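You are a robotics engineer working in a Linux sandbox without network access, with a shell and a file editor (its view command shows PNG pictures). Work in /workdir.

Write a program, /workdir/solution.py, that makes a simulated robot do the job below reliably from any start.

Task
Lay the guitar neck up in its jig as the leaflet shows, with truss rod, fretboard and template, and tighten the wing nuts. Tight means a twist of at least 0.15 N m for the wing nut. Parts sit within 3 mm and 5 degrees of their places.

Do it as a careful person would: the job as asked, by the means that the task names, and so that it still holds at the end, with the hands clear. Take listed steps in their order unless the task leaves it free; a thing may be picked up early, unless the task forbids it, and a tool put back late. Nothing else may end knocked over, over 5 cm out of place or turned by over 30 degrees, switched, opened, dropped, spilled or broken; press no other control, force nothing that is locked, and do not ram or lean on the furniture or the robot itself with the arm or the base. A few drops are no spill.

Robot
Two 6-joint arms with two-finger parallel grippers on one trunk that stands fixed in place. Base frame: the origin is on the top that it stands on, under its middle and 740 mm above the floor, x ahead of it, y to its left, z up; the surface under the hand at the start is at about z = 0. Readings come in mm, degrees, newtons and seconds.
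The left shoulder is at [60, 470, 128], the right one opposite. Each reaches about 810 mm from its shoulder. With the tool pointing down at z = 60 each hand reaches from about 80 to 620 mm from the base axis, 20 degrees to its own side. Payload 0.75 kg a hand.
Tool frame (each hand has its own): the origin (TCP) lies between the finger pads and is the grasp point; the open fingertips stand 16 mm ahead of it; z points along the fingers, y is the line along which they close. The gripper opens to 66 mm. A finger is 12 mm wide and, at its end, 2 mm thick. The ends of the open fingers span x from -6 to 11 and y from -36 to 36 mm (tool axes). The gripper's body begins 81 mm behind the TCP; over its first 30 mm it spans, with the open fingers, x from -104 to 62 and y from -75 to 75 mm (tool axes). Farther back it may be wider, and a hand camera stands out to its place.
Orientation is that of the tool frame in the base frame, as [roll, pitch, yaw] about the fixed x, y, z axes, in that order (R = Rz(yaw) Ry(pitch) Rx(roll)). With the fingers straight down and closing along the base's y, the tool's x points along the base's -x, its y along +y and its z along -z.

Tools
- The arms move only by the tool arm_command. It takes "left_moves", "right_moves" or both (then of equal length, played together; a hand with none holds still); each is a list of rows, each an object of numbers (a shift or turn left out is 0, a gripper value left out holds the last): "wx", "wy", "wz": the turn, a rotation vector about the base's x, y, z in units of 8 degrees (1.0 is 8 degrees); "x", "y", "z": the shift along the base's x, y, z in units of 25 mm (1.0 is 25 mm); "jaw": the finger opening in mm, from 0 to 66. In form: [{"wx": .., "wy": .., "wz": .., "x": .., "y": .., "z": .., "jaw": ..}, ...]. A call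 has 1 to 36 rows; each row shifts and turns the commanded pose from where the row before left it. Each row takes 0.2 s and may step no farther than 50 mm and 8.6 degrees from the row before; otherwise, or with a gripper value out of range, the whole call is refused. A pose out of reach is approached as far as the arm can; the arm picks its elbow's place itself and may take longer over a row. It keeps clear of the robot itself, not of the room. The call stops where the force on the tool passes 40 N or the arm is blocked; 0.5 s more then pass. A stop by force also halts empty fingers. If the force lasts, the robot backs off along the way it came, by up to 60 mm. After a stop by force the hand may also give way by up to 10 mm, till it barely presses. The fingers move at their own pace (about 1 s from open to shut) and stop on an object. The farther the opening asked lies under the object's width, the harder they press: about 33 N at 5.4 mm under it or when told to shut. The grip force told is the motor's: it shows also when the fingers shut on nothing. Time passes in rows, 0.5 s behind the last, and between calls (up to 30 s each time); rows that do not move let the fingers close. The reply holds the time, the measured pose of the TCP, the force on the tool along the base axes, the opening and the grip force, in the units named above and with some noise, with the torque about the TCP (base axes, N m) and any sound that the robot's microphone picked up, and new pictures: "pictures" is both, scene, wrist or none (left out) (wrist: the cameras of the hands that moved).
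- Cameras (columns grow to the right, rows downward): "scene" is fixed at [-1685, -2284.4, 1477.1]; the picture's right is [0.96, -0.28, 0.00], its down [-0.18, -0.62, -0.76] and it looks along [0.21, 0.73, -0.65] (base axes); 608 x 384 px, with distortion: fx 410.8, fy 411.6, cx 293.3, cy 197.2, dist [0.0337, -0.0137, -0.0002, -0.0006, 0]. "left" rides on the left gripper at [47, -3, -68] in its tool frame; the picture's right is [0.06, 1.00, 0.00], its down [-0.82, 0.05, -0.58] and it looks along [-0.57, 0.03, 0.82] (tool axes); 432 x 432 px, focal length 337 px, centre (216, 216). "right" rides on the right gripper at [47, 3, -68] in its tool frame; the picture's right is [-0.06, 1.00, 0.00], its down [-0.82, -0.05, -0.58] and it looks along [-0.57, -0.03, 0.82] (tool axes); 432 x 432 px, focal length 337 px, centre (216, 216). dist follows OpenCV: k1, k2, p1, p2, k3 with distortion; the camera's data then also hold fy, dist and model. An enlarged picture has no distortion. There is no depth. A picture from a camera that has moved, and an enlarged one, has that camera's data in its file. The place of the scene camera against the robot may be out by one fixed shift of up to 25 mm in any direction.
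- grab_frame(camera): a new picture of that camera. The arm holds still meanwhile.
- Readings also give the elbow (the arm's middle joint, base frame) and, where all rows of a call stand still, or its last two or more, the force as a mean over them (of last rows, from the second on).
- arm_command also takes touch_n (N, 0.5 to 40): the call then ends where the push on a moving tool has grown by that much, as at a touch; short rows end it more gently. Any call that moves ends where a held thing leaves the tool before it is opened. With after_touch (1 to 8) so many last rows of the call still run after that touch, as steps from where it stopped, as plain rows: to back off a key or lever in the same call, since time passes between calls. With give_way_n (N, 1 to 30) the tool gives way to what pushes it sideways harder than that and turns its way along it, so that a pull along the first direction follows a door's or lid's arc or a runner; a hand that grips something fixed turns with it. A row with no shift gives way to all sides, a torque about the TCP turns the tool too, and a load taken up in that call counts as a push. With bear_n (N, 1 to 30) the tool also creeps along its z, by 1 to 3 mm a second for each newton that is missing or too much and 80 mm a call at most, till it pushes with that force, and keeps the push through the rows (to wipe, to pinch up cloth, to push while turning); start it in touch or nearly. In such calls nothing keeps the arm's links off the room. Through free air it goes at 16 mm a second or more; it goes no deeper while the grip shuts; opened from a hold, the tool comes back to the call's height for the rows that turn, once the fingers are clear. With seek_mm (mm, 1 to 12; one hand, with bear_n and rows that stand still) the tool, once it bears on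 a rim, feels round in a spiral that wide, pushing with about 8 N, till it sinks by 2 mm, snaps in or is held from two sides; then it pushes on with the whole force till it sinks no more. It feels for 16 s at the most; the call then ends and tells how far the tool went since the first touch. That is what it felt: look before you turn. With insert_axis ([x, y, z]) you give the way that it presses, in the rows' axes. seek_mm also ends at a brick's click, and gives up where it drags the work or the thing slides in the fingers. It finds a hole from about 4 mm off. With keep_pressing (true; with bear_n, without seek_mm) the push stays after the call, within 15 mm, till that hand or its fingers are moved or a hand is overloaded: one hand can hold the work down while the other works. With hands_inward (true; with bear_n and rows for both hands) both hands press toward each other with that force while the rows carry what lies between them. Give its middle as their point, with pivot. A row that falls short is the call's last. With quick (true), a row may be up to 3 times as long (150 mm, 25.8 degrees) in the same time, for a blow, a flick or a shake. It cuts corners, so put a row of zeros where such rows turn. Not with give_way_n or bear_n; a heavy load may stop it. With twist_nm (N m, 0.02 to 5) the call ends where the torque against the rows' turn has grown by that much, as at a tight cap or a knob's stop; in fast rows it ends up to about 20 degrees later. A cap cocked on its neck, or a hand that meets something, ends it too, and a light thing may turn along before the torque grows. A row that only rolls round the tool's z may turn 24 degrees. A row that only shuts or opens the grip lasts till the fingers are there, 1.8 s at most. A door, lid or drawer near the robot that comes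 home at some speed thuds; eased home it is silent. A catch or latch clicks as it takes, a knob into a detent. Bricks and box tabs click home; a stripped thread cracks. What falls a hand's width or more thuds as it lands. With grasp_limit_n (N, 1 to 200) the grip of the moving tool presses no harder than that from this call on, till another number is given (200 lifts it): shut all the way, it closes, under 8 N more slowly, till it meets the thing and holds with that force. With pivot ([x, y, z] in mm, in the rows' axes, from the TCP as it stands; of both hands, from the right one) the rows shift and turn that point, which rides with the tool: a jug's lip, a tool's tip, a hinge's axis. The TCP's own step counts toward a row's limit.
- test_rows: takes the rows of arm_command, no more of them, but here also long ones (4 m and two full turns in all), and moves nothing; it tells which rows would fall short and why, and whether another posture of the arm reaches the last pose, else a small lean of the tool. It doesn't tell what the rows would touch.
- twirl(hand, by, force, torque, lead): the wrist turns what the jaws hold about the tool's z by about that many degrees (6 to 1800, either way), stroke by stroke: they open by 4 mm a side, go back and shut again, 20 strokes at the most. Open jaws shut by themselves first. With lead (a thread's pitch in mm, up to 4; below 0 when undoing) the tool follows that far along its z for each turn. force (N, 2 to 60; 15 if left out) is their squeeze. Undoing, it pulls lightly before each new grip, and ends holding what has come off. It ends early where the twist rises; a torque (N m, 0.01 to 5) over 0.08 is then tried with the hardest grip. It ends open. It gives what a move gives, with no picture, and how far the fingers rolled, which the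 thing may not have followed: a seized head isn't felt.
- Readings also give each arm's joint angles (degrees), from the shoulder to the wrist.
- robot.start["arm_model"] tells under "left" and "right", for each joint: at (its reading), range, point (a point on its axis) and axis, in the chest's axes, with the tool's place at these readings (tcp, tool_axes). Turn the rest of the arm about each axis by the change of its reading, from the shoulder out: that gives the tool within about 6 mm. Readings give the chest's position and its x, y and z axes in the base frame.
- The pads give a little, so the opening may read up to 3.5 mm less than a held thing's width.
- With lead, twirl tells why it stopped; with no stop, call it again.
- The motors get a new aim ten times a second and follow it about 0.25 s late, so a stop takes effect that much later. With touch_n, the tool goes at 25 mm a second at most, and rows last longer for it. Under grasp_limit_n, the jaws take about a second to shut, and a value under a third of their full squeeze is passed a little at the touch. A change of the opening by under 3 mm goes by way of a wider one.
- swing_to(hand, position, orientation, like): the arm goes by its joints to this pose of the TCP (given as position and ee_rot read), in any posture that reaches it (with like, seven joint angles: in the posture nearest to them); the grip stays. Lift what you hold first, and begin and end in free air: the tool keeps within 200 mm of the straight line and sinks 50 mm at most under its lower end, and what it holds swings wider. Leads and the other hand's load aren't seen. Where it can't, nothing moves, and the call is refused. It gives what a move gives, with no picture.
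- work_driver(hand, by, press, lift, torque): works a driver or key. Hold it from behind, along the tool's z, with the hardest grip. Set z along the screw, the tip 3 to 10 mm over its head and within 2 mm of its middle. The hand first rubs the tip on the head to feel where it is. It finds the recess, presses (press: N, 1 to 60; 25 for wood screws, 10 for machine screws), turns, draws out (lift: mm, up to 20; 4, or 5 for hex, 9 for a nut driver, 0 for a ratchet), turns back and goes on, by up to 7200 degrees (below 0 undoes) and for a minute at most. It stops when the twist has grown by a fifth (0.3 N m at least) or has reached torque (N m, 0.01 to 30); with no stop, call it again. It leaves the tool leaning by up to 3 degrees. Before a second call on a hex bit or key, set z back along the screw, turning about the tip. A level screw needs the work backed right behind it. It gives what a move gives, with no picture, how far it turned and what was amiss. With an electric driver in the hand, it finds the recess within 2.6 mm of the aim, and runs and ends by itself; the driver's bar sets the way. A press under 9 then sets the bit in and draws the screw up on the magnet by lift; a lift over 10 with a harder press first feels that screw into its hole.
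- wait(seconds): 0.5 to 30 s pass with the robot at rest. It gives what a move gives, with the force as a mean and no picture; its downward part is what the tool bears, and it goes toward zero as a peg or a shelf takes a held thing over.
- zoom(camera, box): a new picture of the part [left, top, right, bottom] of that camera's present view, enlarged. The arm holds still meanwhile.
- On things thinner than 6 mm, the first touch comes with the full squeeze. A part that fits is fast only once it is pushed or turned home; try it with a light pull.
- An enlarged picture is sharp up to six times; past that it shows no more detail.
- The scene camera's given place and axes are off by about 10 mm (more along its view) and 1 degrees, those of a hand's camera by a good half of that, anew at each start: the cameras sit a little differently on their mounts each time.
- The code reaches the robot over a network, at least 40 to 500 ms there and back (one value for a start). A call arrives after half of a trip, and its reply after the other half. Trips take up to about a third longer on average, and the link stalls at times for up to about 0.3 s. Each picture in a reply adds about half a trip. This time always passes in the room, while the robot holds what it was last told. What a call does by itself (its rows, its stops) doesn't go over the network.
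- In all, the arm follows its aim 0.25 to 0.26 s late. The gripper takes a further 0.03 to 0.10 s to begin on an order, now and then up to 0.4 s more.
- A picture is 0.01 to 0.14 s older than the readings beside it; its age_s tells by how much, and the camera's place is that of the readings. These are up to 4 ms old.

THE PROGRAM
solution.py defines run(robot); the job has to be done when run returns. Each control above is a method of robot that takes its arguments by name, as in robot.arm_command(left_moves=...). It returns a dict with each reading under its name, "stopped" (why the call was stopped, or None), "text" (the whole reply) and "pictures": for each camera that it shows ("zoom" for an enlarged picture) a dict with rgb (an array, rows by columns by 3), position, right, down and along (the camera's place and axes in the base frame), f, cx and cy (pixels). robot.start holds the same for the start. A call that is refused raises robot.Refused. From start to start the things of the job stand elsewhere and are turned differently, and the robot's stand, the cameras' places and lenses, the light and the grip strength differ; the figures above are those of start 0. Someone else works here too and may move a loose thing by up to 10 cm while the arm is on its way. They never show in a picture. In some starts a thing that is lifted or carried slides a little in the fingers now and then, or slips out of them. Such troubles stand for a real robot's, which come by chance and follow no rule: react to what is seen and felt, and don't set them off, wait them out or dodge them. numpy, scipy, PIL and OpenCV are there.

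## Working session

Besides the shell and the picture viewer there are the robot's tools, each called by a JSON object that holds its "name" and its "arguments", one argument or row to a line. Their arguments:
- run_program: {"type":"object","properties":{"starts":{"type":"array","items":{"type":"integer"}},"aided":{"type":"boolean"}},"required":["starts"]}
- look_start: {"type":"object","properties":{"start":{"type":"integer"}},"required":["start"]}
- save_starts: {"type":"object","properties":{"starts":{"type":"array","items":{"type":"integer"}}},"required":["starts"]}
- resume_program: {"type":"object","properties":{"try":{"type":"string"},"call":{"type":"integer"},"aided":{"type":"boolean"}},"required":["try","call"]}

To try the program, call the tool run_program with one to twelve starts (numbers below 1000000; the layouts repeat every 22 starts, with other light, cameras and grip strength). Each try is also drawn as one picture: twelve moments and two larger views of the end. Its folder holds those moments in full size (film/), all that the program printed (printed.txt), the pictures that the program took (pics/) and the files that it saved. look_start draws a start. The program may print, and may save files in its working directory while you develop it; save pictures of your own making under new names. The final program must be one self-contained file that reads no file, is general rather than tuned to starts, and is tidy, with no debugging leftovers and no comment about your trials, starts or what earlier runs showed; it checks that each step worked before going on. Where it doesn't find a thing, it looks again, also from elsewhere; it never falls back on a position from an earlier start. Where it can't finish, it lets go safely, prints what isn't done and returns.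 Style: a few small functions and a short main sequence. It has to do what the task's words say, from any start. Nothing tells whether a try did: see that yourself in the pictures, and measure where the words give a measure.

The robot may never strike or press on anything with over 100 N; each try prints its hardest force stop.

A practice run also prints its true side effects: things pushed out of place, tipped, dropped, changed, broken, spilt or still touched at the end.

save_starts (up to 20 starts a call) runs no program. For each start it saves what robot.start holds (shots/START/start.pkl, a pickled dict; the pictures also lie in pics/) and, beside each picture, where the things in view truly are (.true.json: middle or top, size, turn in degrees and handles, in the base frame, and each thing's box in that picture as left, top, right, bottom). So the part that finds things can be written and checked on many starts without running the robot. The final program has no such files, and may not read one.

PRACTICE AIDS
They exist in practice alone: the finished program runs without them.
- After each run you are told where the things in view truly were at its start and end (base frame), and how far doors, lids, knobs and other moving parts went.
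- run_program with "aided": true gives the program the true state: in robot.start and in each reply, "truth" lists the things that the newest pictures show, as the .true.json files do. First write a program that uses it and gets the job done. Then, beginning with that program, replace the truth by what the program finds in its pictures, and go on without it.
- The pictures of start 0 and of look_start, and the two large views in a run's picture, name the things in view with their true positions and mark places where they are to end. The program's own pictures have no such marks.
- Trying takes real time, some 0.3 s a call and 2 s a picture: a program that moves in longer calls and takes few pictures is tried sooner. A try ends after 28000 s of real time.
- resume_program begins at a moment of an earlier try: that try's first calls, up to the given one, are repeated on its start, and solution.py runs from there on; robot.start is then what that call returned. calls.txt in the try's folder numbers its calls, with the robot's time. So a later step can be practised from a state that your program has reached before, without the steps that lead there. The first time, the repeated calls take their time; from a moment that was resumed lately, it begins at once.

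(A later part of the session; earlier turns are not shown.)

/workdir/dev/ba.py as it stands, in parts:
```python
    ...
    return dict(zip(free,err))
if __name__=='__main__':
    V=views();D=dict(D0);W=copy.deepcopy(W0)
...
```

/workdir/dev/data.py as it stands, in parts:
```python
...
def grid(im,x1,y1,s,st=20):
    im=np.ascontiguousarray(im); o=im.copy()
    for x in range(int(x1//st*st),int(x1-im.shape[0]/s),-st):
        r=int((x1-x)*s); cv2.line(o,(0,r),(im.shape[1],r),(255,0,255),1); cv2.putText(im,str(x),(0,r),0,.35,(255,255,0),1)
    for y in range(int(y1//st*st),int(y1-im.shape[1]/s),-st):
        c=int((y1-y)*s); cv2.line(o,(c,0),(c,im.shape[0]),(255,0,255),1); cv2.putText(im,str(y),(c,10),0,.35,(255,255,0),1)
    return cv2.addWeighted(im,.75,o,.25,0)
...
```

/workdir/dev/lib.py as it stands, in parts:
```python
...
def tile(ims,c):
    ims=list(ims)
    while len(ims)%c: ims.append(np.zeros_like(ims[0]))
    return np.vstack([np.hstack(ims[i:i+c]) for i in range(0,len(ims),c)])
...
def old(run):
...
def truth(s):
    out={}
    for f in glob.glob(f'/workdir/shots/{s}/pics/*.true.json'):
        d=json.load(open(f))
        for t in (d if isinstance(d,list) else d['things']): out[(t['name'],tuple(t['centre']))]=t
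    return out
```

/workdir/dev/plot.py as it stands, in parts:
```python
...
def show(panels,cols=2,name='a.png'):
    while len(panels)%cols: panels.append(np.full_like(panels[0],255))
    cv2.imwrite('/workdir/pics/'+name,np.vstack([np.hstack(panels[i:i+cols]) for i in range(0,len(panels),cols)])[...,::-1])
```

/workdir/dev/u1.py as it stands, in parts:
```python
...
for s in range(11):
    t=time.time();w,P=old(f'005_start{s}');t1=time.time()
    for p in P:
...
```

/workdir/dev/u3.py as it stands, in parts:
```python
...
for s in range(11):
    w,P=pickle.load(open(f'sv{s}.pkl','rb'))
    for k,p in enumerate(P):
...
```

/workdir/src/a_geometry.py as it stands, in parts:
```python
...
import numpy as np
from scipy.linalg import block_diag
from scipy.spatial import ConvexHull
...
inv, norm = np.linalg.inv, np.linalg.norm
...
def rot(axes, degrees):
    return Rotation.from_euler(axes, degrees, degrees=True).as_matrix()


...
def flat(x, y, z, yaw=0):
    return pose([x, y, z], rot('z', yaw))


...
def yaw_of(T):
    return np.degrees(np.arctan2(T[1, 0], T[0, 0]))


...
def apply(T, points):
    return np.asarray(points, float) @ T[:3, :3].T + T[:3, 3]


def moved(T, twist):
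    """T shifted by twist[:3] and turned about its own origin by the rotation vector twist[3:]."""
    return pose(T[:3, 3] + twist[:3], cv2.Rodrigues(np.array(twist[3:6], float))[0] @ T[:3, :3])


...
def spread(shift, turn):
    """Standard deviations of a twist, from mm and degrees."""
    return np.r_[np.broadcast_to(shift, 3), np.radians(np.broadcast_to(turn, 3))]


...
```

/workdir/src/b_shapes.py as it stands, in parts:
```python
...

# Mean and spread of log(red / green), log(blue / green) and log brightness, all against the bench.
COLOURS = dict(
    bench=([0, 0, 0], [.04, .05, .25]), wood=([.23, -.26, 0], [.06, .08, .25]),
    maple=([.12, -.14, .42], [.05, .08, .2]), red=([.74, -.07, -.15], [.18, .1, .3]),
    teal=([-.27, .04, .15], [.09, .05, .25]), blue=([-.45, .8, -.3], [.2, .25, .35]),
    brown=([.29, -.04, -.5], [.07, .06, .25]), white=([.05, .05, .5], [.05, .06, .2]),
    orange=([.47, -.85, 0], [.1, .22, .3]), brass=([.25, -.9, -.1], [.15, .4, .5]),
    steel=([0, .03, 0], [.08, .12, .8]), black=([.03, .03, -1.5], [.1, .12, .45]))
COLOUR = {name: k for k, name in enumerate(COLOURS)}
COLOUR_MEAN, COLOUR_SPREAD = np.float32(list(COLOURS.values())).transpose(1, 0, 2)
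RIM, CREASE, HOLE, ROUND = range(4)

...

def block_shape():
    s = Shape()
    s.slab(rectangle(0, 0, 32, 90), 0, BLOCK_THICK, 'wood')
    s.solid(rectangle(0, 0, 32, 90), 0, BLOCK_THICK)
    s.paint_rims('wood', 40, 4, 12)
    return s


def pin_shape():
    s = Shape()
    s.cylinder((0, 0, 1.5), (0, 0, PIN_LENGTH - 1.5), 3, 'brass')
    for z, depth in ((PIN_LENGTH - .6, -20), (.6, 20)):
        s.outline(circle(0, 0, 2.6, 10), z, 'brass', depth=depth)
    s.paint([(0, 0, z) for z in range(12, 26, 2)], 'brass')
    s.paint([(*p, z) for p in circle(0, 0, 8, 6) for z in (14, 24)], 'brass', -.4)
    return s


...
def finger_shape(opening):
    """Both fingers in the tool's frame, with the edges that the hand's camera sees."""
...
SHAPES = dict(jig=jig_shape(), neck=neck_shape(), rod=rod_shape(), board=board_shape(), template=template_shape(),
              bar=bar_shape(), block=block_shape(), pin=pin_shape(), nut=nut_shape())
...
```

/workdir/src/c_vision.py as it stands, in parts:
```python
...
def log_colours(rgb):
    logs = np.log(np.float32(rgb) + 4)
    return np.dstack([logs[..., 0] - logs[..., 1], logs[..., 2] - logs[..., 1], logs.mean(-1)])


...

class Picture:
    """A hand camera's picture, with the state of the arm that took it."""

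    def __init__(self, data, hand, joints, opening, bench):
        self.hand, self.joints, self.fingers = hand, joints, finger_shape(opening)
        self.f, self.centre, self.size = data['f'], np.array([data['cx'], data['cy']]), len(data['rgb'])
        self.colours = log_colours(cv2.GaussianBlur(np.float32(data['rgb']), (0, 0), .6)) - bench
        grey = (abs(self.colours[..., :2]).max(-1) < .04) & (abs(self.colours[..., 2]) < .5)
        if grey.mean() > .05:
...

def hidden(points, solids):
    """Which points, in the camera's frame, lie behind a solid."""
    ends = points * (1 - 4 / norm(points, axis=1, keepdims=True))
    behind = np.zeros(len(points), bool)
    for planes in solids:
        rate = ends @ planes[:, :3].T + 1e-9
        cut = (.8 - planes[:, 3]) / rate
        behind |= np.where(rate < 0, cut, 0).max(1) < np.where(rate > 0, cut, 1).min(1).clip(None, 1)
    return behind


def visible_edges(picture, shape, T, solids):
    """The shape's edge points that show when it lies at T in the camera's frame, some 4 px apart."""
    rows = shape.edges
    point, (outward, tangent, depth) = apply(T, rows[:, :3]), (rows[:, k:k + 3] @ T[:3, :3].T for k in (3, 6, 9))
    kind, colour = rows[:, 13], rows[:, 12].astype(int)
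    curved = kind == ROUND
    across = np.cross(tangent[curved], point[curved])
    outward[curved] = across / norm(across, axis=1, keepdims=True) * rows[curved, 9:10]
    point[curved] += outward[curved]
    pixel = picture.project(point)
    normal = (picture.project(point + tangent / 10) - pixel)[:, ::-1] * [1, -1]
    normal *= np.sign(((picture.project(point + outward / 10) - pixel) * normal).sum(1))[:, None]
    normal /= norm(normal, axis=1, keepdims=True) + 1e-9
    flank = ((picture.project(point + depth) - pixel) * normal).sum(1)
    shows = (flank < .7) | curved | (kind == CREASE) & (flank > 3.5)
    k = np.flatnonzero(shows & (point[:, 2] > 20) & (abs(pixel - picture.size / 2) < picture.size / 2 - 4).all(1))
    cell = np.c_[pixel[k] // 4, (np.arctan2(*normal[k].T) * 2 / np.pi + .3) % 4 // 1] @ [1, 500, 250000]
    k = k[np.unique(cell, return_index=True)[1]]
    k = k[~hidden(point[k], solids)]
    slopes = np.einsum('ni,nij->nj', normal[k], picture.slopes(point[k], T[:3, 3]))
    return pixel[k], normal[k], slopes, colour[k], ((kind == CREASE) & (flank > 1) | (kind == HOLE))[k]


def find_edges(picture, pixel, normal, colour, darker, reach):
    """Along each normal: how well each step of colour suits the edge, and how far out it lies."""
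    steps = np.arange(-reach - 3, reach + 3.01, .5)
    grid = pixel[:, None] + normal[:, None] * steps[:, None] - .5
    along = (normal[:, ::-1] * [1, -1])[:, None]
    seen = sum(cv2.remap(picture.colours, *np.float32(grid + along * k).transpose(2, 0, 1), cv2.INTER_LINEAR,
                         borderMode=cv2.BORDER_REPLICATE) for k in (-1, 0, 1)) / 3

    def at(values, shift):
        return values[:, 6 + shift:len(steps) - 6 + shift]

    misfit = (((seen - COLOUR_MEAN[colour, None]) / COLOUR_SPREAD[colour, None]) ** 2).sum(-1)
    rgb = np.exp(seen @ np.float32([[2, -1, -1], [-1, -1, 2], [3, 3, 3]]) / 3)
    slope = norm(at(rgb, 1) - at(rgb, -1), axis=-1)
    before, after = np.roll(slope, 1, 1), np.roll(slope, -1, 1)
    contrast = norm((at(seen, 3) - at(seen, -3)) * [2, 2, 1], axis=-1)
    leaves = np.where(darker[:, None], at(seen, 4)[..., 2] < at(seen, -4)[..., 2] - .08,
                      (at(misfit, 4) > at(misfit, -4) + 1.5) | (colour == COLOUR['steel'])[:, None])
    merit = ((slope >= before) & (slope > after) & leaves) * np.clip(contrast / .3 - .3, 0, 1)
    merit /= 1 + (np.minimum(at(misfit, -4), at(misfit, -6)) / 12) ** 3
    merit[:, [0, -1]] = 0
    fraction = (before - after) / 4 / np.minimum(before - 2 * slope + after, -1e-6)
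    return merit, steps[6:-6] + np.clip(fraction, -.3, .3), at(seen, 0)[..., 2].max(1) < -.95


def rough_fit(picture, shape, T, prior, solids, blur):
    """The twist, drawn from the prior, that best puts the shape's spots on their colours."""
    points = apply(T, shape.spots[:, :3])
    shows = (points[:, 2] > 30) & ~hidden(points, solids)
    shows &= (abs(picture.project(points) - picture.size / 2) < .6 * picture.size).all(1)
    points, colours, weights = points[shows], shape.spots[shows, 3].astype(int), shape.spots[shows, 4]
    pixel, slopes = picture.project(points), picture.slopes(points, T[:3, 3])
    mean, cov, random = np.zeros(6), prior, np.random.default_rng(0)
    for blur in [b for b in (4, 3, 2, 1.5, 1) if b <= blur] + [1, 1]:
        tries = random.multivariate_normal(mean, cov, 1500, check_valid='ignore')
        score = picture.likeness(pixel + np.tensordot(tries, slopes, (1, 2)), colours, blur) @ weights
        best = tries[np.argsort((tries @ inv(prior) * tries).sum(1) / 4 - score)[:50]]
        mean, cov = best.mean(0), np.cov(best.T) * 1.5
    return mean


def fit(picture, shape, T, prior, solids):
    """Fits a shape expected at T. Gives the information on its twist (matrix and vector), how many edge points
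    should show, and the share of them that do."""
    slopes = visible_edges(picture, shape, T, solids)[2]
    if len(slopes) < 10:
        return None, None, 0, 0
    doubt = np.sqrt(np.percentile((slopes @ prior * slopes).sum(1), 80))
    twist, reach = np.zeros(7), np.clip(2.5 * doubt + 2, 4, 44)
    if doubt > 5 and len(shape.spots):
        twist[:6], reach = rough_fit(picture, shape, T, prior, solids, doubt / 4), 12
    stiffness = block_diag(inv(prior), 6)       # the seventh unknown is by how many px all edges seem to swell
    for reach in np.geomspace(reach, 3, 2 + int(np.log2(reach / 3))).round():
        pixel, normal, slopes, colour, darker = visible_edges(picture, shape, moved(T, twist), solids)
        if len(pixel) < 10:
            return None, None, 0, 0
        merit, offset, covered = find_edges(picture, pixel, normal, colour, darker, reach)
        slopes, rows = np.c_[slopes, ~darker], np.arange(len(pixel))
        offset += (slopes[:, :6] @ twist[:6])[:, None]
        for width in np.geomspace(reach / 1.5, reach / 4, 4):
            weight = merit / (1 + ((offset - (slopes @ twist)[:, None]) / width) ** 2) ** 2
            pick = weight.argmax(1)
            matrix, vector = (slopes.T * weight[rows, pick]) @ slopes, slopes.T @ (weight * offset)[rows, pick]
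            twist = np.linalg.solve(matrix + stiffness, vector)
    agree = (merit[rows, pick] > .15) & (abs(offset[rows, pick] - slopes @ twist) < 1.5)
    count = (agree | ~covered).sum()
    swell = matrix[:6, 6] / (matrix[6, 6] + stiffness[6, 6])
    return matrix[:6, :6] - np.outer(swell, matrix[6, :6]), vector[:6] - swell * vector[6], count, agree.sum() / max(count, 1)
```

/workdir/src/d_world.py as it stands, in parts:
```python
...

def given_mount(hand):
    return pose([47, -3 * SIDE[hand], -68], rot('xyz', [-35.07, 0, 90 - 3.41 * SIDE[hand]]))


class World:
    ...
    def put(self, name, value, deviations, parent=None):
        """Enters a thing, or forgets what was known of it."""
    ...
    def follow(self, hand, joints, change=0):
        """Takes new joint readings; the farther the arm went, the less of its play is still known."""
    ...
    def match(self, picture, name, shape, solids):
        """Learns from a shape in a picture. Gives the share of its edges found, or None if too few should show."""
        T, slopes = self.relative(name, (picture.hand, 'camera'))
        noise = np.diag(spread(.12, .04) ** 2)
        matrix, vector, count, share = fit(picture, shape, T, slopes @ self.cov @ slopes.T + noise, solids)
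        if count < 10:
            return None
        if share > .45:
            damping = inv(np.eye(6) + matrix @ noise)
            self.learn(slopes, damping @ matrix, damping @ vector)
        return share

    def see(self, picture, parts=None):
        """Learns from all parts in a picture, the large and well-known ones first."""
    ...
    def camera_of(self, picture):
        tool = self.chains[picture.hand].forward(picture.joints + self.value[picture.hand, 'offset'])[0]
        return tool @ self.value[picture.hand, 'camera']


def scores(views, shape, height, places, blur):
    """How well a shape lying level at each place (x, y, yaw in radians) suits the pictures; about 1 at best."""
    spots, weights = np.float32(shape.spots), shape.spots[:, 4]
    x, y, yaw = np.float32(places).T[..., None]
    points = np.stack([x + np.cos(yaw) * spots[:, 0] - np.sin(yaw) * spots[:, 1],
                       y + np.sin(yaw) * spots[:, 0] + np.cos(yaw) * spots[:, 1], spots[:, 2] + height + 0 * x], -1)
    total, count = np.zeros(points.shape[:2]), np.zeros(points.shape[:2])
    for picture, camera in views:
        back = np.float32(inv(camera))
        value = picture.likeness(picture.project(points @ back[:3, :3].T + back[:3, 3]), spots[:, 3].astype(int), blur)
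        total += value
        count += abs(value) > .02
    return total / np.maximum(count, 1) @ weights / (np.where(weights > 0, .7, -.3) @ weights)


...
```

View /workdir/pics/a.png

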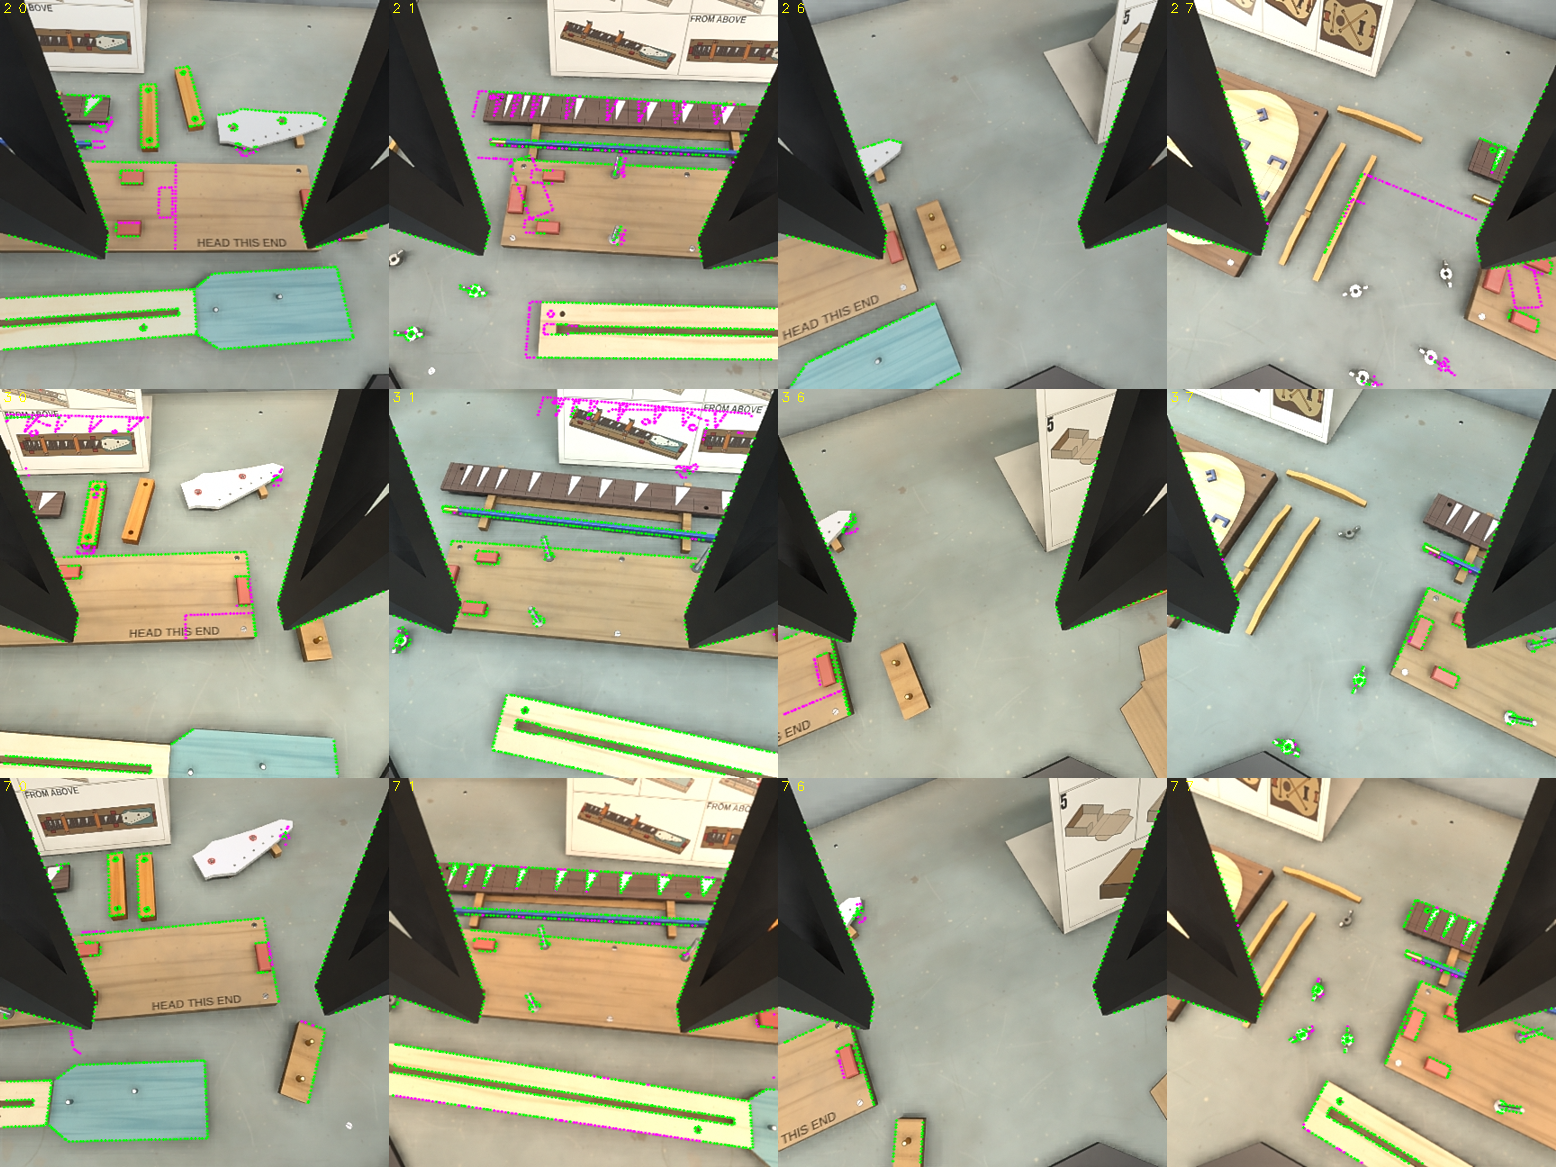

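View /workdir/pics/b.png

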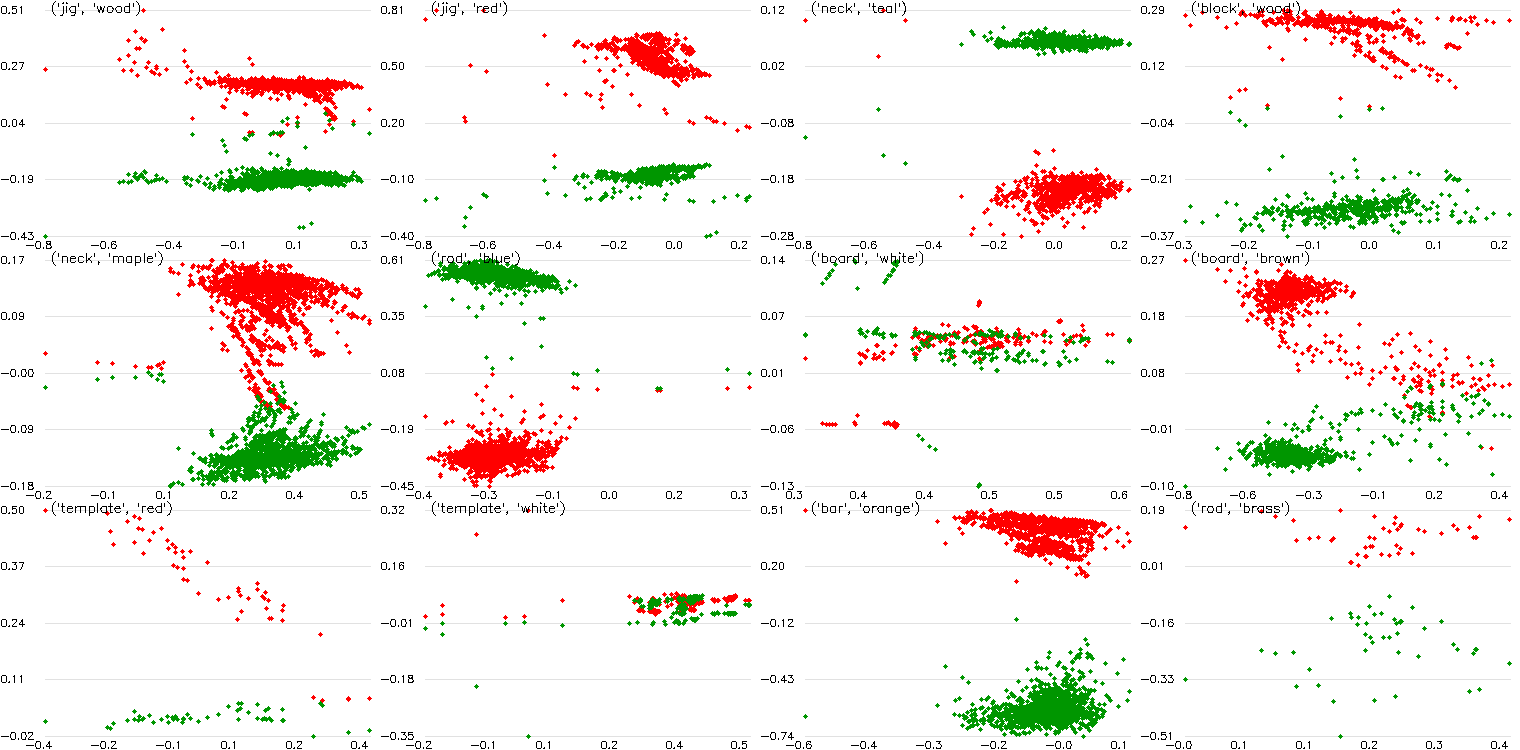

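```bash
cd /workdir/src && python3 - <<'EOF'
import re
s=open('b_shapes.py').read()
a=s.index('# Mean and spread');b=s.index('RIM, CREASE')
s=s[:a]+'''# Mean and spread of log(red / green), log(blue / green) and log brightness, all against the bench.
COLOURS = dict(
    bench=([0, 0, 0], [.04, .04, .25]), wood=([.21, -.21, 0], [.035, .05, .25]),
    pine=([.27, -.33, -.05], [.04, .07, .25]), maple=([.14, -.14, .33], [.04, .05, .17]),
    red=([.65, -.07, -.12], [.16, .08, .3]), teal=([-.23, .05, .08], [.07, .04, .25]),
    blue=([-.38, .65, -.3], [.15, .2, .3]), brown=([.24, -.045, -.45], [.06, .05, .22]),
    white=([.05, .04, .45], [.04, .04, .15]), orange=([.45, -.7, -.05], [.07, .17, .3]),
    brass=([.22, -.8, -.1], [.1, .4, .5]), steel=([0, .03, 0], [.08, .12, .8]), black=([.03, .03, -1.5], [.1, .12, .45]))
COLOUR = {name: k for k, name in enumerate(COLOURS)}
COLOUR_MEAN, COLOUR_SPREAD = np.float32(list(COLOURS.values())).transpose(1, 0, 2)
'''+s[b:]
a=s.index('def block_shape');b=s.index('def pin_shape')
s=s[:a]+s[a:b].replace("'wood'","'pine'")+s[b:]
open('b_shapes.py','w').write(s)

s=open('c_vision.py').read()
a=s.index('class Picture');b=s.index('def hidden')
s=s[:a]+'''def misfit(seen, colours):
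    """Squared distance of pixels from these colours; where the picture is burnt out the hue counts less."""
    slack = COLOUR_SPREAD[colours] + seen[..., 3:] * np.float32([.1, .03, .05])
    return (((seen[..., :3] - COLOUR_MEAN[colours]) / slack) ** 2).sum(-1)


class Picture:
    """A hand camera's picture, with the state of the arm that took it."""

    def __init__(self, data, hand, joints, opening, bench):
        self.hand, self.joints, self.fingers = hand, joints, finger_shape(opening)
        self.f, self.centre, self.size = data['f'], np.array([data['cx'], data['cy']]), len(data['rgb'])
        rgb = cv2.GaussianBlur(np.float32(data['rgb']), (0, 0), .6)
        self.colours = np.dstack([log_colours(rgb) - bench, np.clip(rgb.max(-1) / 10 - 24.2, 0, 1)])
        grey = (abs(self.colours[..., :2]).max(-1) < .04) & (abs(self.colours[..., 2]) < .5)
        if grey.mean() > .05:
            self.colours[..., 2] -= .7 * np.median(self.colours[grey, 2])
        self.maps = {}

    def project(self, points):
        return points[..., :2] / np.maximum(points[..., 2:], 1) * self.f + self.centre

    def slopes(self, points, origin):
        """Pixels by which points move, per twist about origin."""
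        shift = np.dstack([np.tile(np.eye(2), (len(points), 1, 1)), -points[:, :2] / points[:, 2:]])
        shift *= self.f / points[:, 2:, None]
        return np.dstack([shift, np.cross((points - origin)[:, None], shift)])

    def classes(self):
        """Per pixel, how much it looks like each material. Steel is told by grey detail, black by a dark dot."""
        likely = np.exp(-misfit(self.colours[..., None, :], slice(None)) / 2) / COLOUR_SPREAD.prod(1)
        likely[..., COLOUR['steel']] /= 10
        shares = likely / (likely.sum(-1, keepdims=True) + .05)
        light = np.ascontiguousarray(self.colours[..., 2])
        detail = light - (cv2.medianBlur(np.uint8(np.clip(light * 50 + 150, 0, 255)), 41) / 50 - 3)
        grey = np.exp(-(norm(cv2.blur(self.colours[..., :2], (5, 5)), axis=-1) / .14) ** 4)
        shares[..., COLOUR['steel']] = grey * np.clip(cv2.blur(abs(detail), (3, 3)) / .15 - .3, 0, 1)
        filled = cv2.morphologyEx(light, cv2.MORPH_CLOSE, cv2.getStructuringElement(cv2.MORPH_ELLIPSE, (17, 17)))
        shares[..., COLOUR['black']] = np.clip((filled - light) / .5 - .4, 0, 1)
        robot = cv2.morphologyEx(np.uint8(light < -.8), cv2.MORPH_OPEN, np.ones((19, 19), np.uint8))
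        return np.float32((shares - .3) * (cv2.dilate(robot, np.ones((9, 9), np.uint8)) == 0)[..., None])

    def likeness(self, pixels, colours, blur=0):
        """How much the pixels look like these colours: from -0.3 to 0.7, and 0 where they cannot be seen."""
        if not self.maps:
            self.maps[0] = np.pad(self.classes(), ((1, 1), (1, 1), (0, 0)))
        if blur not in self.maps:
            self.maps = {0: self.maps[0], blur: cv2.blur(self.maps[0], (blur, blur), borderType=cv2.BORDER_REPLICATE)}
        cells = np.clip(pixels + 1, 0, self.size + 1).astype(int)
        return self.maps[blur][cells[..., 1], cells[..., 0], colours]


'''+s[b:]
s=s.replace("""    slopes = np.einsum('ni,nij->nj', normal[k], picture.slopes(point[k], T[:3, 3]))
    return pixel[k], normal[k], slopes, colour[k], ((kind == CREASE) & (flank > 1) | (kind == HOLE))[k]""",
"""    darker = (kind == CREASE) & (flank > 1) | (kind == HOLE)
    return pixel[k], normal[k], picture.slopes(point[k], T[:3, 3]), colour[k], darker[k]""")
s=s.replace("misfit = (((seen - COLOUR_MEAN[colour, None]) / COLOUR_SPREAD[colour, None]) ** 2).sum(-1)\n","strange, seen = misfit(seen, colour[:, None]), seen[..., :3]\n").replace("at(misfit,","at(strange,")
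s=s.replace("for blur in [b for b in (4, 3, 2, 1.5, 1) if b <= blur] + [1, 1]:","for blur in [b for b in (25, 17, 11, 7) if b <= blur] + [5, 5, 5]:")
a=s.index('def fit(')
s=s[:a]+'''def fit(picture, shape, T, prior, solids):
    """Fits a shape expected at T. Gives the information on its twist (matrix and vector) and the share of the edges
    that agree, taken in the direction where it is least; None if too little of the shape should show."""
    slopes = visible_edges(picture, shape, T, solids)[2]
    if len(slopes) < 12:
        return None
    doubt = np.sqrt(np.percentile((slopes @ prior * slopes).sum(2).max(1), 80))
    twist, reach = np.zeros(7), np.clip(2.5 * doubt + 2, 4, 44)
    if doubt > 6 and len(shape.spots):
        twist[:6], reach = rough_fit(picture, shape, T, prior, solids, doubt * 1.5), 12
    stiffness = block_diag(inv(prior), 6)       # the seventh unknown is by how many px all edges seem to swell
    for reach in np.geomspace(reach, 3, 2 + int(np.log2(reach / 3))).round():
        pixel, normal, both_ways, colour, darker = visible_edges(picture, shape, moved(T, twist), solids)
        if len(pixel) < 12:
            return None
        merit, offset, covered = find_edges(picture, pixel, normal, colour, darker, reach)
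        slopes, rows = np.c_[np.einsum('ni,nij->nj', normal, both_ways), ~darker], np.arange(len(pixel))
        offset += (slopes[:, :6] @ twist[:6])[:, None]
        for width in np.geomspace(reach / 1.5, reach / 4, 4):
            weight = merit / (1 + ((offset - (slopes @ twist)[:, None]) / width) ** 2) ** 2
            pick = weight.argmax(1)
            matrix, vector = (slopes.T * weight[rows, pick]) @ slopes, slopes.T @ (weight * offset)[rows, pick]
            twist = np.linalg.solve(matrix + stiffness, vector)
    agree = (merit[rows, pick] > .15) & (abs(offset[rows, pick] - slopes @ twist) < 1.5)
    if (agree | ~covered).sum() < 12:
        return None
    floor = 2 * np.einsum('nij,nik->jk', both_ways, both_ways) / len(pixel) + 1e-3 * np.eye(6)
    share = eigvalsh(*(slopes[k, :6].T @ slopes[k, :6] + floor for k in (agree, agree | ~covered)))[0]
    swell = matrix[:6, 6] / (matrix[6, 6] + stiffness[6, 6])
    return matrix[:6, :6] - np.outer(swell, matrix[6, :6]), vector[:6] - swell * vector[6], min(share, agree.mean() * 2)


def mosaic(views, grid, layers, blur):
    """For each (height, colour), a map over the grid of x and y of how well it suits the sharpest picture."""
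    maps, best = {layer: np.zeros(grid.shape[:2], np.float32) for layer in layers}, np.zeros(grid.shape[:2])
    for picture, camera in views:
        for k, (z, colour) in enumerate(layers):
            points = apply(inv(camera), np.dstack([grid, np.full(best.shape, z)]))
            pixels = picture.project(points)
            if k == 0:
                sharpness = picture.f * (camera[2, 3] - z) / norm(points, axis=-1) ** 3
                better = (sharpness > best) & (points[..., 2] > 30) & (picture.likeness(pixels, 0) != 0)
                best[better] = sharpness[better]
            maps[z, colour][better] = picture.likeness(pixels[better], int(colour), blur)
    return maps


def search(views, shape, height, area):
    """Where in the area (low x, low y, high x, high y) a shape may lie level at that height: a list of (score, pose),
    best first. A full match scores about 1."""
    spots, weights = shape.spots, shape.spots[:, 4] / (np.where(shape.spots[:, 4] > 0, .7, -.3) @ shape.spots[:, 4])
    radius = norm(spots[:, :2], axis=1).max()
    cell = np.clip(radius / 30, 1.5, 3.5)
    margin = int(radius / cell) + 2
    xs, ys = (np.arange(area[k] - margin * cell, area[k + 2] + margin * cell, cell) for k in (0, 1))
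    layers = [(round(height + z), colour) for z, colour in spots[:, 2:4]]
    maps = mosaic(views, np.dstack(np.meshgrid(xs, ys, indexing='ij')), sorted(set(layers)), 3)
    rows, columns = len(xs) - 2 * margin, len(ys) - 2 * margin
    best, best_yaw = np.full((rows, columns), -1.), np.zeros((rows, columns))
    for yaw in np.arange(0, 360, min(12, 130 * cell / radius)):
        score = np.zeros((rows, columns), np.float32)
        cells = np.int32(np.round(spots[:, :2] @ rot('z', yaw)[:2, :2].T / cell)) + margin
        for (i, j), layer, weight in zip(cells, layers, weights):
            cv2.scaleAdd(maps[layer][i:i + rows, j:j + columns], weight, score, score)
        best_yaw[score > best] = yaw
        best = np.maximum(best, score)
    found, apart = [], int(22 / cell)
    while len(found) < 10 and best.max() > 0:
        i, j = np.unravel_index(best.argmax(), best.shape)
        found.append((best[i, j], flat(xs[i + margin], ys[j + margin], height, best_yaw[i, j])))
        best[max(i - apart, 0):i + apart, max(j - apart, 0):j + apart] = 0
    return found


'''
open('c_vision.py','w').write(s)
s=open('a_geometry.py').read().replace('import block_diag','import block_diag, eigvalsh');open('a_geometry.py','w').write(s)
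s=open('d_world.py').read()
s=s[:s.index('def scores')]
s=s.replace("""        matrix, vector, count, share = fit(picture, shape, T, slopes @ self.cov @ slopes.T + noise, solids)
        if count < 10:
            return None
        if share > .45:""","""        result = fit(picture, shape, T, slopes @ self.cov @ slopes.T + noise, solids)
        if result is None:
            return None
        matrix, vector, share = result
        if share > GOOD:""").replace("\n\ndef given_mount","GOOD = .35                                               # share of edges that makes a match\n\n\ndef given_mount",1).replace("load\n\nGOOD","load\nGOOD")
open('d_world.py','w').write(s)
EOF
cd ../dev && cat > u2.py <<'EOF'
from lib import *
from multiprocessing import Pool
NM=dict(neck='routed neck blank',rod='truss rod',board='drilled fretboard',template='peghead template',bar='clamp bar',block='pin block',nut='wing nut')
H=dict(neck=0,rod=12,board=12,template=12,bar=0,block=0,nut=0)
def one(s):
    w,P=old(f'005_start{s}');out=[f'== {s}']
    for p in P: w.follow(p.hand,p.joints);w.match(p,p.hand,p.fingers,[])
    P=P[2:]
    f=search([(p,w.camera_of(p)) for p in P],SHAPES['jig'],0,(250,-300,500,300))
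    w.put('jig',f[0][1],spread([20,20,.01],[.01,.01,3]));out[0]+=f' jig {f[0][0]:.2f} '+str([v and round(float(v),2) for p in P for v in w.see(p).values()])
    tr=truth(s)
    for k in NM:
        views=[(p,w.camera_of(p)) for p in P];t=time.time()
        pick=search(views,SHAPES[k],H[k],(60,-560,700,680) if k!='nut' else (60,150,700,680));t=time.time()-t
        n=dict(bar=2,nut=4).get(k,1)
        for i,c in enumerate(pick[:n]):
            if c[0]>.45: w.put(f'{k} {i}',c[1],spread([6,6,.2],[.1,.1,4 if k!='nut' else 15]))
        if k=='neck':
            for p in P: w.see(p)
        T=[(*map(int,v['centre'][:2]),int(v['yaw'])) for (nm,_),v in tr.items() if nm==NM[k]]
        out.append(f'{k} {t:.0f}s '+' '.join(f'{c[0]:.2f}:{c[1][0,3]:.0f},{c[1][1,3]:.0f},{yaw_of(c[1]):.0f}' for c in pick[:n+1])+f' T{T}'.replace(' ',''))
    for p in P: w.see(p)
    for p in P: p.maps={}
    pickle.dump((w,P),open(f'sv{s}.pkl','wb'))
    return ' | '.join(out)
if __name__=='__main__':
    cv2.setNumThreads(1)
    for o in Pool(2).map(one,range(11)): print(o)
EOF
time OMP_NUM_THREADS=1 python3 u2.py
```

```text
== 0 jig 0.50 [0.9, 0.85, 0.7, 0.83, None, 0.44, None, 0.59] | neck 1s 0.98:235,140,-89 0.76:235,161,-89T[(237,136,-89)] | rod 1s 0.93:466,350,-90 0.81:470,326,91T[(473,351,-90)] | board 1s 0.79:532,350,-91 0.46:532,406,-91T[(536,351,-90)] | template 0s 0.38:479,-151,-91 0.35:611,262,-109T[(486,-149,-90)] | bar 1s 0.94:508,49,95 0.77:607,-206,-122 0.67:485,46,91T[(626,-204,58),(515,47,-86)] | block 1s 0.42:487,242,-174 0.39:485,459,178T[(378,-266,-69)] | nut 1s 0.99:345,556,30 0.91:183,532,135 0.77:110,322,142 0.72:399,609,105 0.66:94,524,120T[]
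== 1 jig 0.42 [0.77, 0.78, 0.95, 0.9, 1.0, 0.65, 0.58, 0.73] | neck 1s 0.92:218,80,-92 0.72:218,102,-92T[(225,78,-92)] | rod 1s 0.96:466,301,-92 0.80:466,276,89T[(475,302,-92)] | board 1s 0.79:529,301,-93 0.47:529,238,-93T[(538,299,-92)] | template 0s 0.34:488,-188,-91 0.27:608,262,-109T[(497,-189,-89)] | bar 1s 0.75:487,-17,-96 0.63:499,-69,-91 0.52:511,-20,-96T[(506,-11,-96),(513,-65,-90)] | block 1s 0.44:381,-303,82 0.39:480,195,4T[(395,-306,-97)] | nut 1s 0.98:135,336,90 0.97:321,584,60 0.84:494,561,165 0.84:430,588,180 0.68:682,362,7T[]
== 2 jig 0.65 [0.17, 0.91, 0.82, 0.69, 1.0, 0.92, None, 0.86] | neck 1s 0.88:224,-77,-88 0.69:224,-105,-88T[(227,-75,-87)] | rod 1s 0.90:452,136,-90 0.76:456,108,91T[(459,142,-90)] | board 1s 0.76:518,136,-91 0.47:518,192,-91T[(522,142,-90)] | template 0s 0.62:491,-349,-87 0.27:611,189,-104T[(495,-343,-87)] | bar 1s 0.52:504,-154,95 0.39:539,-216,-83 0.37:480,-157,91T[(514,-152,-87),(553,-213,102)] | block 1s 0.53:360,-436,91 0.42:521,-156,91T[(366,-433,-89)] | nut 1s 0.94:195,402,90 0.93:279,450,135 0.91:345,352,45 0.91:246,338,-98 0.64:543,321,75T[]
== 3 jig 0.63 [0.46, 0.77, 0.82, 0.88, 0.88, 0.79, 0.25, 0.87] | neck 1s 0.85:172,-32,-96 0.65:172,-10,-96T[(174,-31,-95)] | rod 1s 0.94:470,228,-92 0.78:470,203,87T[(474,230,-93)] | board 1s 0.72:532,228,-93 0.44:536,284,-93T[(537,226,-93)] | template 0s 0.50:551,-280,-74 0.26:608,196,-104T[(554,-281,-76)] | bar 1s 0.72:501,-60,87 0.64:506,-128,78 0.54:522,-60,87T[(510,-55,-93),(514,-125,78)] | block 1s 0.73:317,-360,91 0.44:293,-360,91T[(320,-359,-87)] | nut 1s 0.92:280,447,15 0.87:177,490,-90 0.84:459,550,135 0.64:220,296,142 0.63:60,352,45T[]
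== 4 jig 0.48 [0.48, 0.77, 0.72, 0.92, 0.64, 0.87, None, 0.83] | neck 1s 0.94:193,-24,-90 0.73:193,-4,-90T[(189,-27,-90)] | rod 1s 0.94:417,136,-90 0.82:417,112,91T[(418,136,-89)] | board 1s 0.79:484,140,-89 0.49:484,192,-89T[(481,137,-89)] | template 0s 0.40:567,133,-104 0.30:661,199,165T[(459,-271,-84)] | bar 1s 0.96:459,-138,-91 0.96:567,-352,169 0.67:480,-138,87T[(460,-140,-92),(574,-353,-11)] | block 1s 0.47:276,-468,91 0.46:440,26,-174T[(275,-469,-92)] | nut 1s 0.98:303,384,68 0.98:75,195,82 0.98:338,441,135 0.74:100,520,-60 0.68:158,423,60T[]
== 5 jig 0.37 [0.68, 0.69, 0.29, 0.91, 0.84, 0.59, 1.0, 0.56] | neck 1s 0.94:190,-46,-77 0.75:186,-24,-77T[(192,-41,-77)] | rod 1s 0.82:459,220,91 0.78:459,242,-88T[(467,241,-88)] | board 1s 0.70:522,242,-89 0.44:522,294,-89T[(530,243,-88)] | template 0s 0.72:542,-289,-104 0.31:602,180,-104T[(550,-289,-105)] | bar 1s 0.93:499,-131,82 0.93:492,-72,91 0.65:520,-135,-100T[(504,-66,-89),(511,-127,-99)] | block 1s 0.74:385,-352,-83 0.46:362,-354,95T[(390,-351,-84)] | nut 1s 0.84:93,510,-15 0.82:117,351,120 0.80:244,417,-112 0.71:426,496,128 0.64:456,304,165T[]
== 6 jig 0.48 [0.91, 0.8, 0.82, 0.98, 0.88, 0.89, None, 0.72] | neck 1s 0.93:182,-4,-97 0.73:179,-28,-97T[(182,-6,-97)] | rod 1s 0.98:456,315,-90 0.82:456,290,89T[(455,321,-89)] | board 1s 0.79:518,315,-91 0.49:518,262,-91T[(518,322,-89)] | template 0s 0.63:495,-151,-117 0.44:614,281,-104T[(498,-146,-114)] | bar 1s 0.95:501,35,87 0.91:515,-17,-83 0.67:492,-20,-83T[(505,34,-94),(520,-16,-84)] | block 1s 0.76:348,-256,-65 0.47:323,-266,113T[(353,-252,-65)] | nut 1s 0.99:254,480,135 0.98:246,406,-105 0.92:141,368,135 0.89:276,606,75 0.70:158,416,53T[]
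== 7 jig 0.31 [0.67, 0.88, 0.68, 0.37, None, 0.68, 0.49, 0.83] | neck 1s 0.71:221,147,-93 0.53:221,122,-93T[(215,145,-93)] | rod 1s 0.84:473,234,-88 0.75:473,210,93T[(468,236,-88)] | board 1s 0.71:536,238,-89 0.38:540,175,-89T[(531,238,-88)] | template 0s 0.69:567,-280,-70 0.24:561,-261,-74T[(560,-280,-69)] | bar 1s 0.90:511,-114,91 0.90:520,-69,-87 0.68:496,-72,91T[(517,-70,-87),(510,-116,-89)] | block 1s 0.73:234,-297,-117 0.41:211,-286,61T[(233,-302,-115)] | nut 1s 0.88:364,542,-165 0.85:321,474,45 0.80:300,531,142 0.69:482,555,172 0.61:696,172,53T[]
== 8 jig 0.64 [0.94, 0.87, 0.87, 0.59, 0.4, 0.85, 0.77, 0.69] | neck 1s 0.96:172,-18,95 0.73:172,4,95T[(171,-18,94)] | rod 1s 0.86:459,105,93 0.84:459,126,-88T[(461,125,-88)] | board 1s 0.78:522,133,-87 0.45:518,189,-87T[(524,127,-88)] | template 1s 0.60:573,-343,-104 0.41:614,120,-109T[(568,-348,-106)] | bar 1s 0.93:506,-157,-91 0.89:511,-208,91 0.64:482,-157,-91T[(508,-162,-93),(513,-215,-90)] | block 1s 0.67:340,-460,-78 0.40:317,-464,-78T[(334,-463,-80)] | nut 1s 0.91:381,453,150 0.88:328,406,75 0.84:279,474,165 0.82:459,468,135 0.69:450,332,22T[]
== 9 jig 0.53 [0.85, 0.73, 0.9, 0.66, 1.0, 1.0, 0.75, 0.74] | neck 1s 0.88:151,-4,96 0.69:151,-28,96T[(151,-5,96)] | rod 1s 0.96:470,147,-94 0.81:470,122,87T[(474,150,-93)] | board 1s 0.74:536,144,-94 0.42:540,203,-94T[(536,146,-93)] | template 0s 0.74:551,-387,-113 0.29:608,95,-109T[(555,-386,-115)] | bar 1s 0.94:501,-119,-91 0.91:501,-194,95 0.65:522,-119,87T[(507,-117,-92),(507,-194,-84)] | block 1s 0.74:338,-484,-61 0.42:360,-474,-65T[(340,-484,-63)] | nut 1s 0.96:344,456,38 0.94:304,411,30 0.80:484,436,120 0.74:350,340,90 0.67:104,513,112T[(357,337,167),(481,437,-60),(301,410,-162),(341,455,33)]
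== 10 jig 0.37 [0.86, 0.73, 0.75, 0.8, 0.57, 0.76, 0.68, 0.74] | neck 1s 0.92:232,-42,-90 0.74:232,-21,-90T[(236,-42,-91)] | rod 1s 0.89:462,126,-84 0.83:462,102,95T[(465,126,-85)] | board 1s 0.81:526,133,-85 0.46:529,74,-85T[(528,130,-85)] | template 1s 0.48:491,-362,-91 0.28:608,95,-104T[(493,-363,-89)] | bar 1s 0.88:492,-180,-130 0.79:603,-345,173 0.58:468,-161,-130T[(495,-181,-130),(611,-349,174)] | block 1s 0.39:489,18,-169 0.38:297,-464,108T[(298,-468,-73)] | nut 1s 0.98:106,292,-142 0.93:156,345,75 0.78:428,405,15 0.65:153,423,53 0.64:418,320,150T[]
real	1m9.226s
user	2m3.446s
sys	0m2.873s
```

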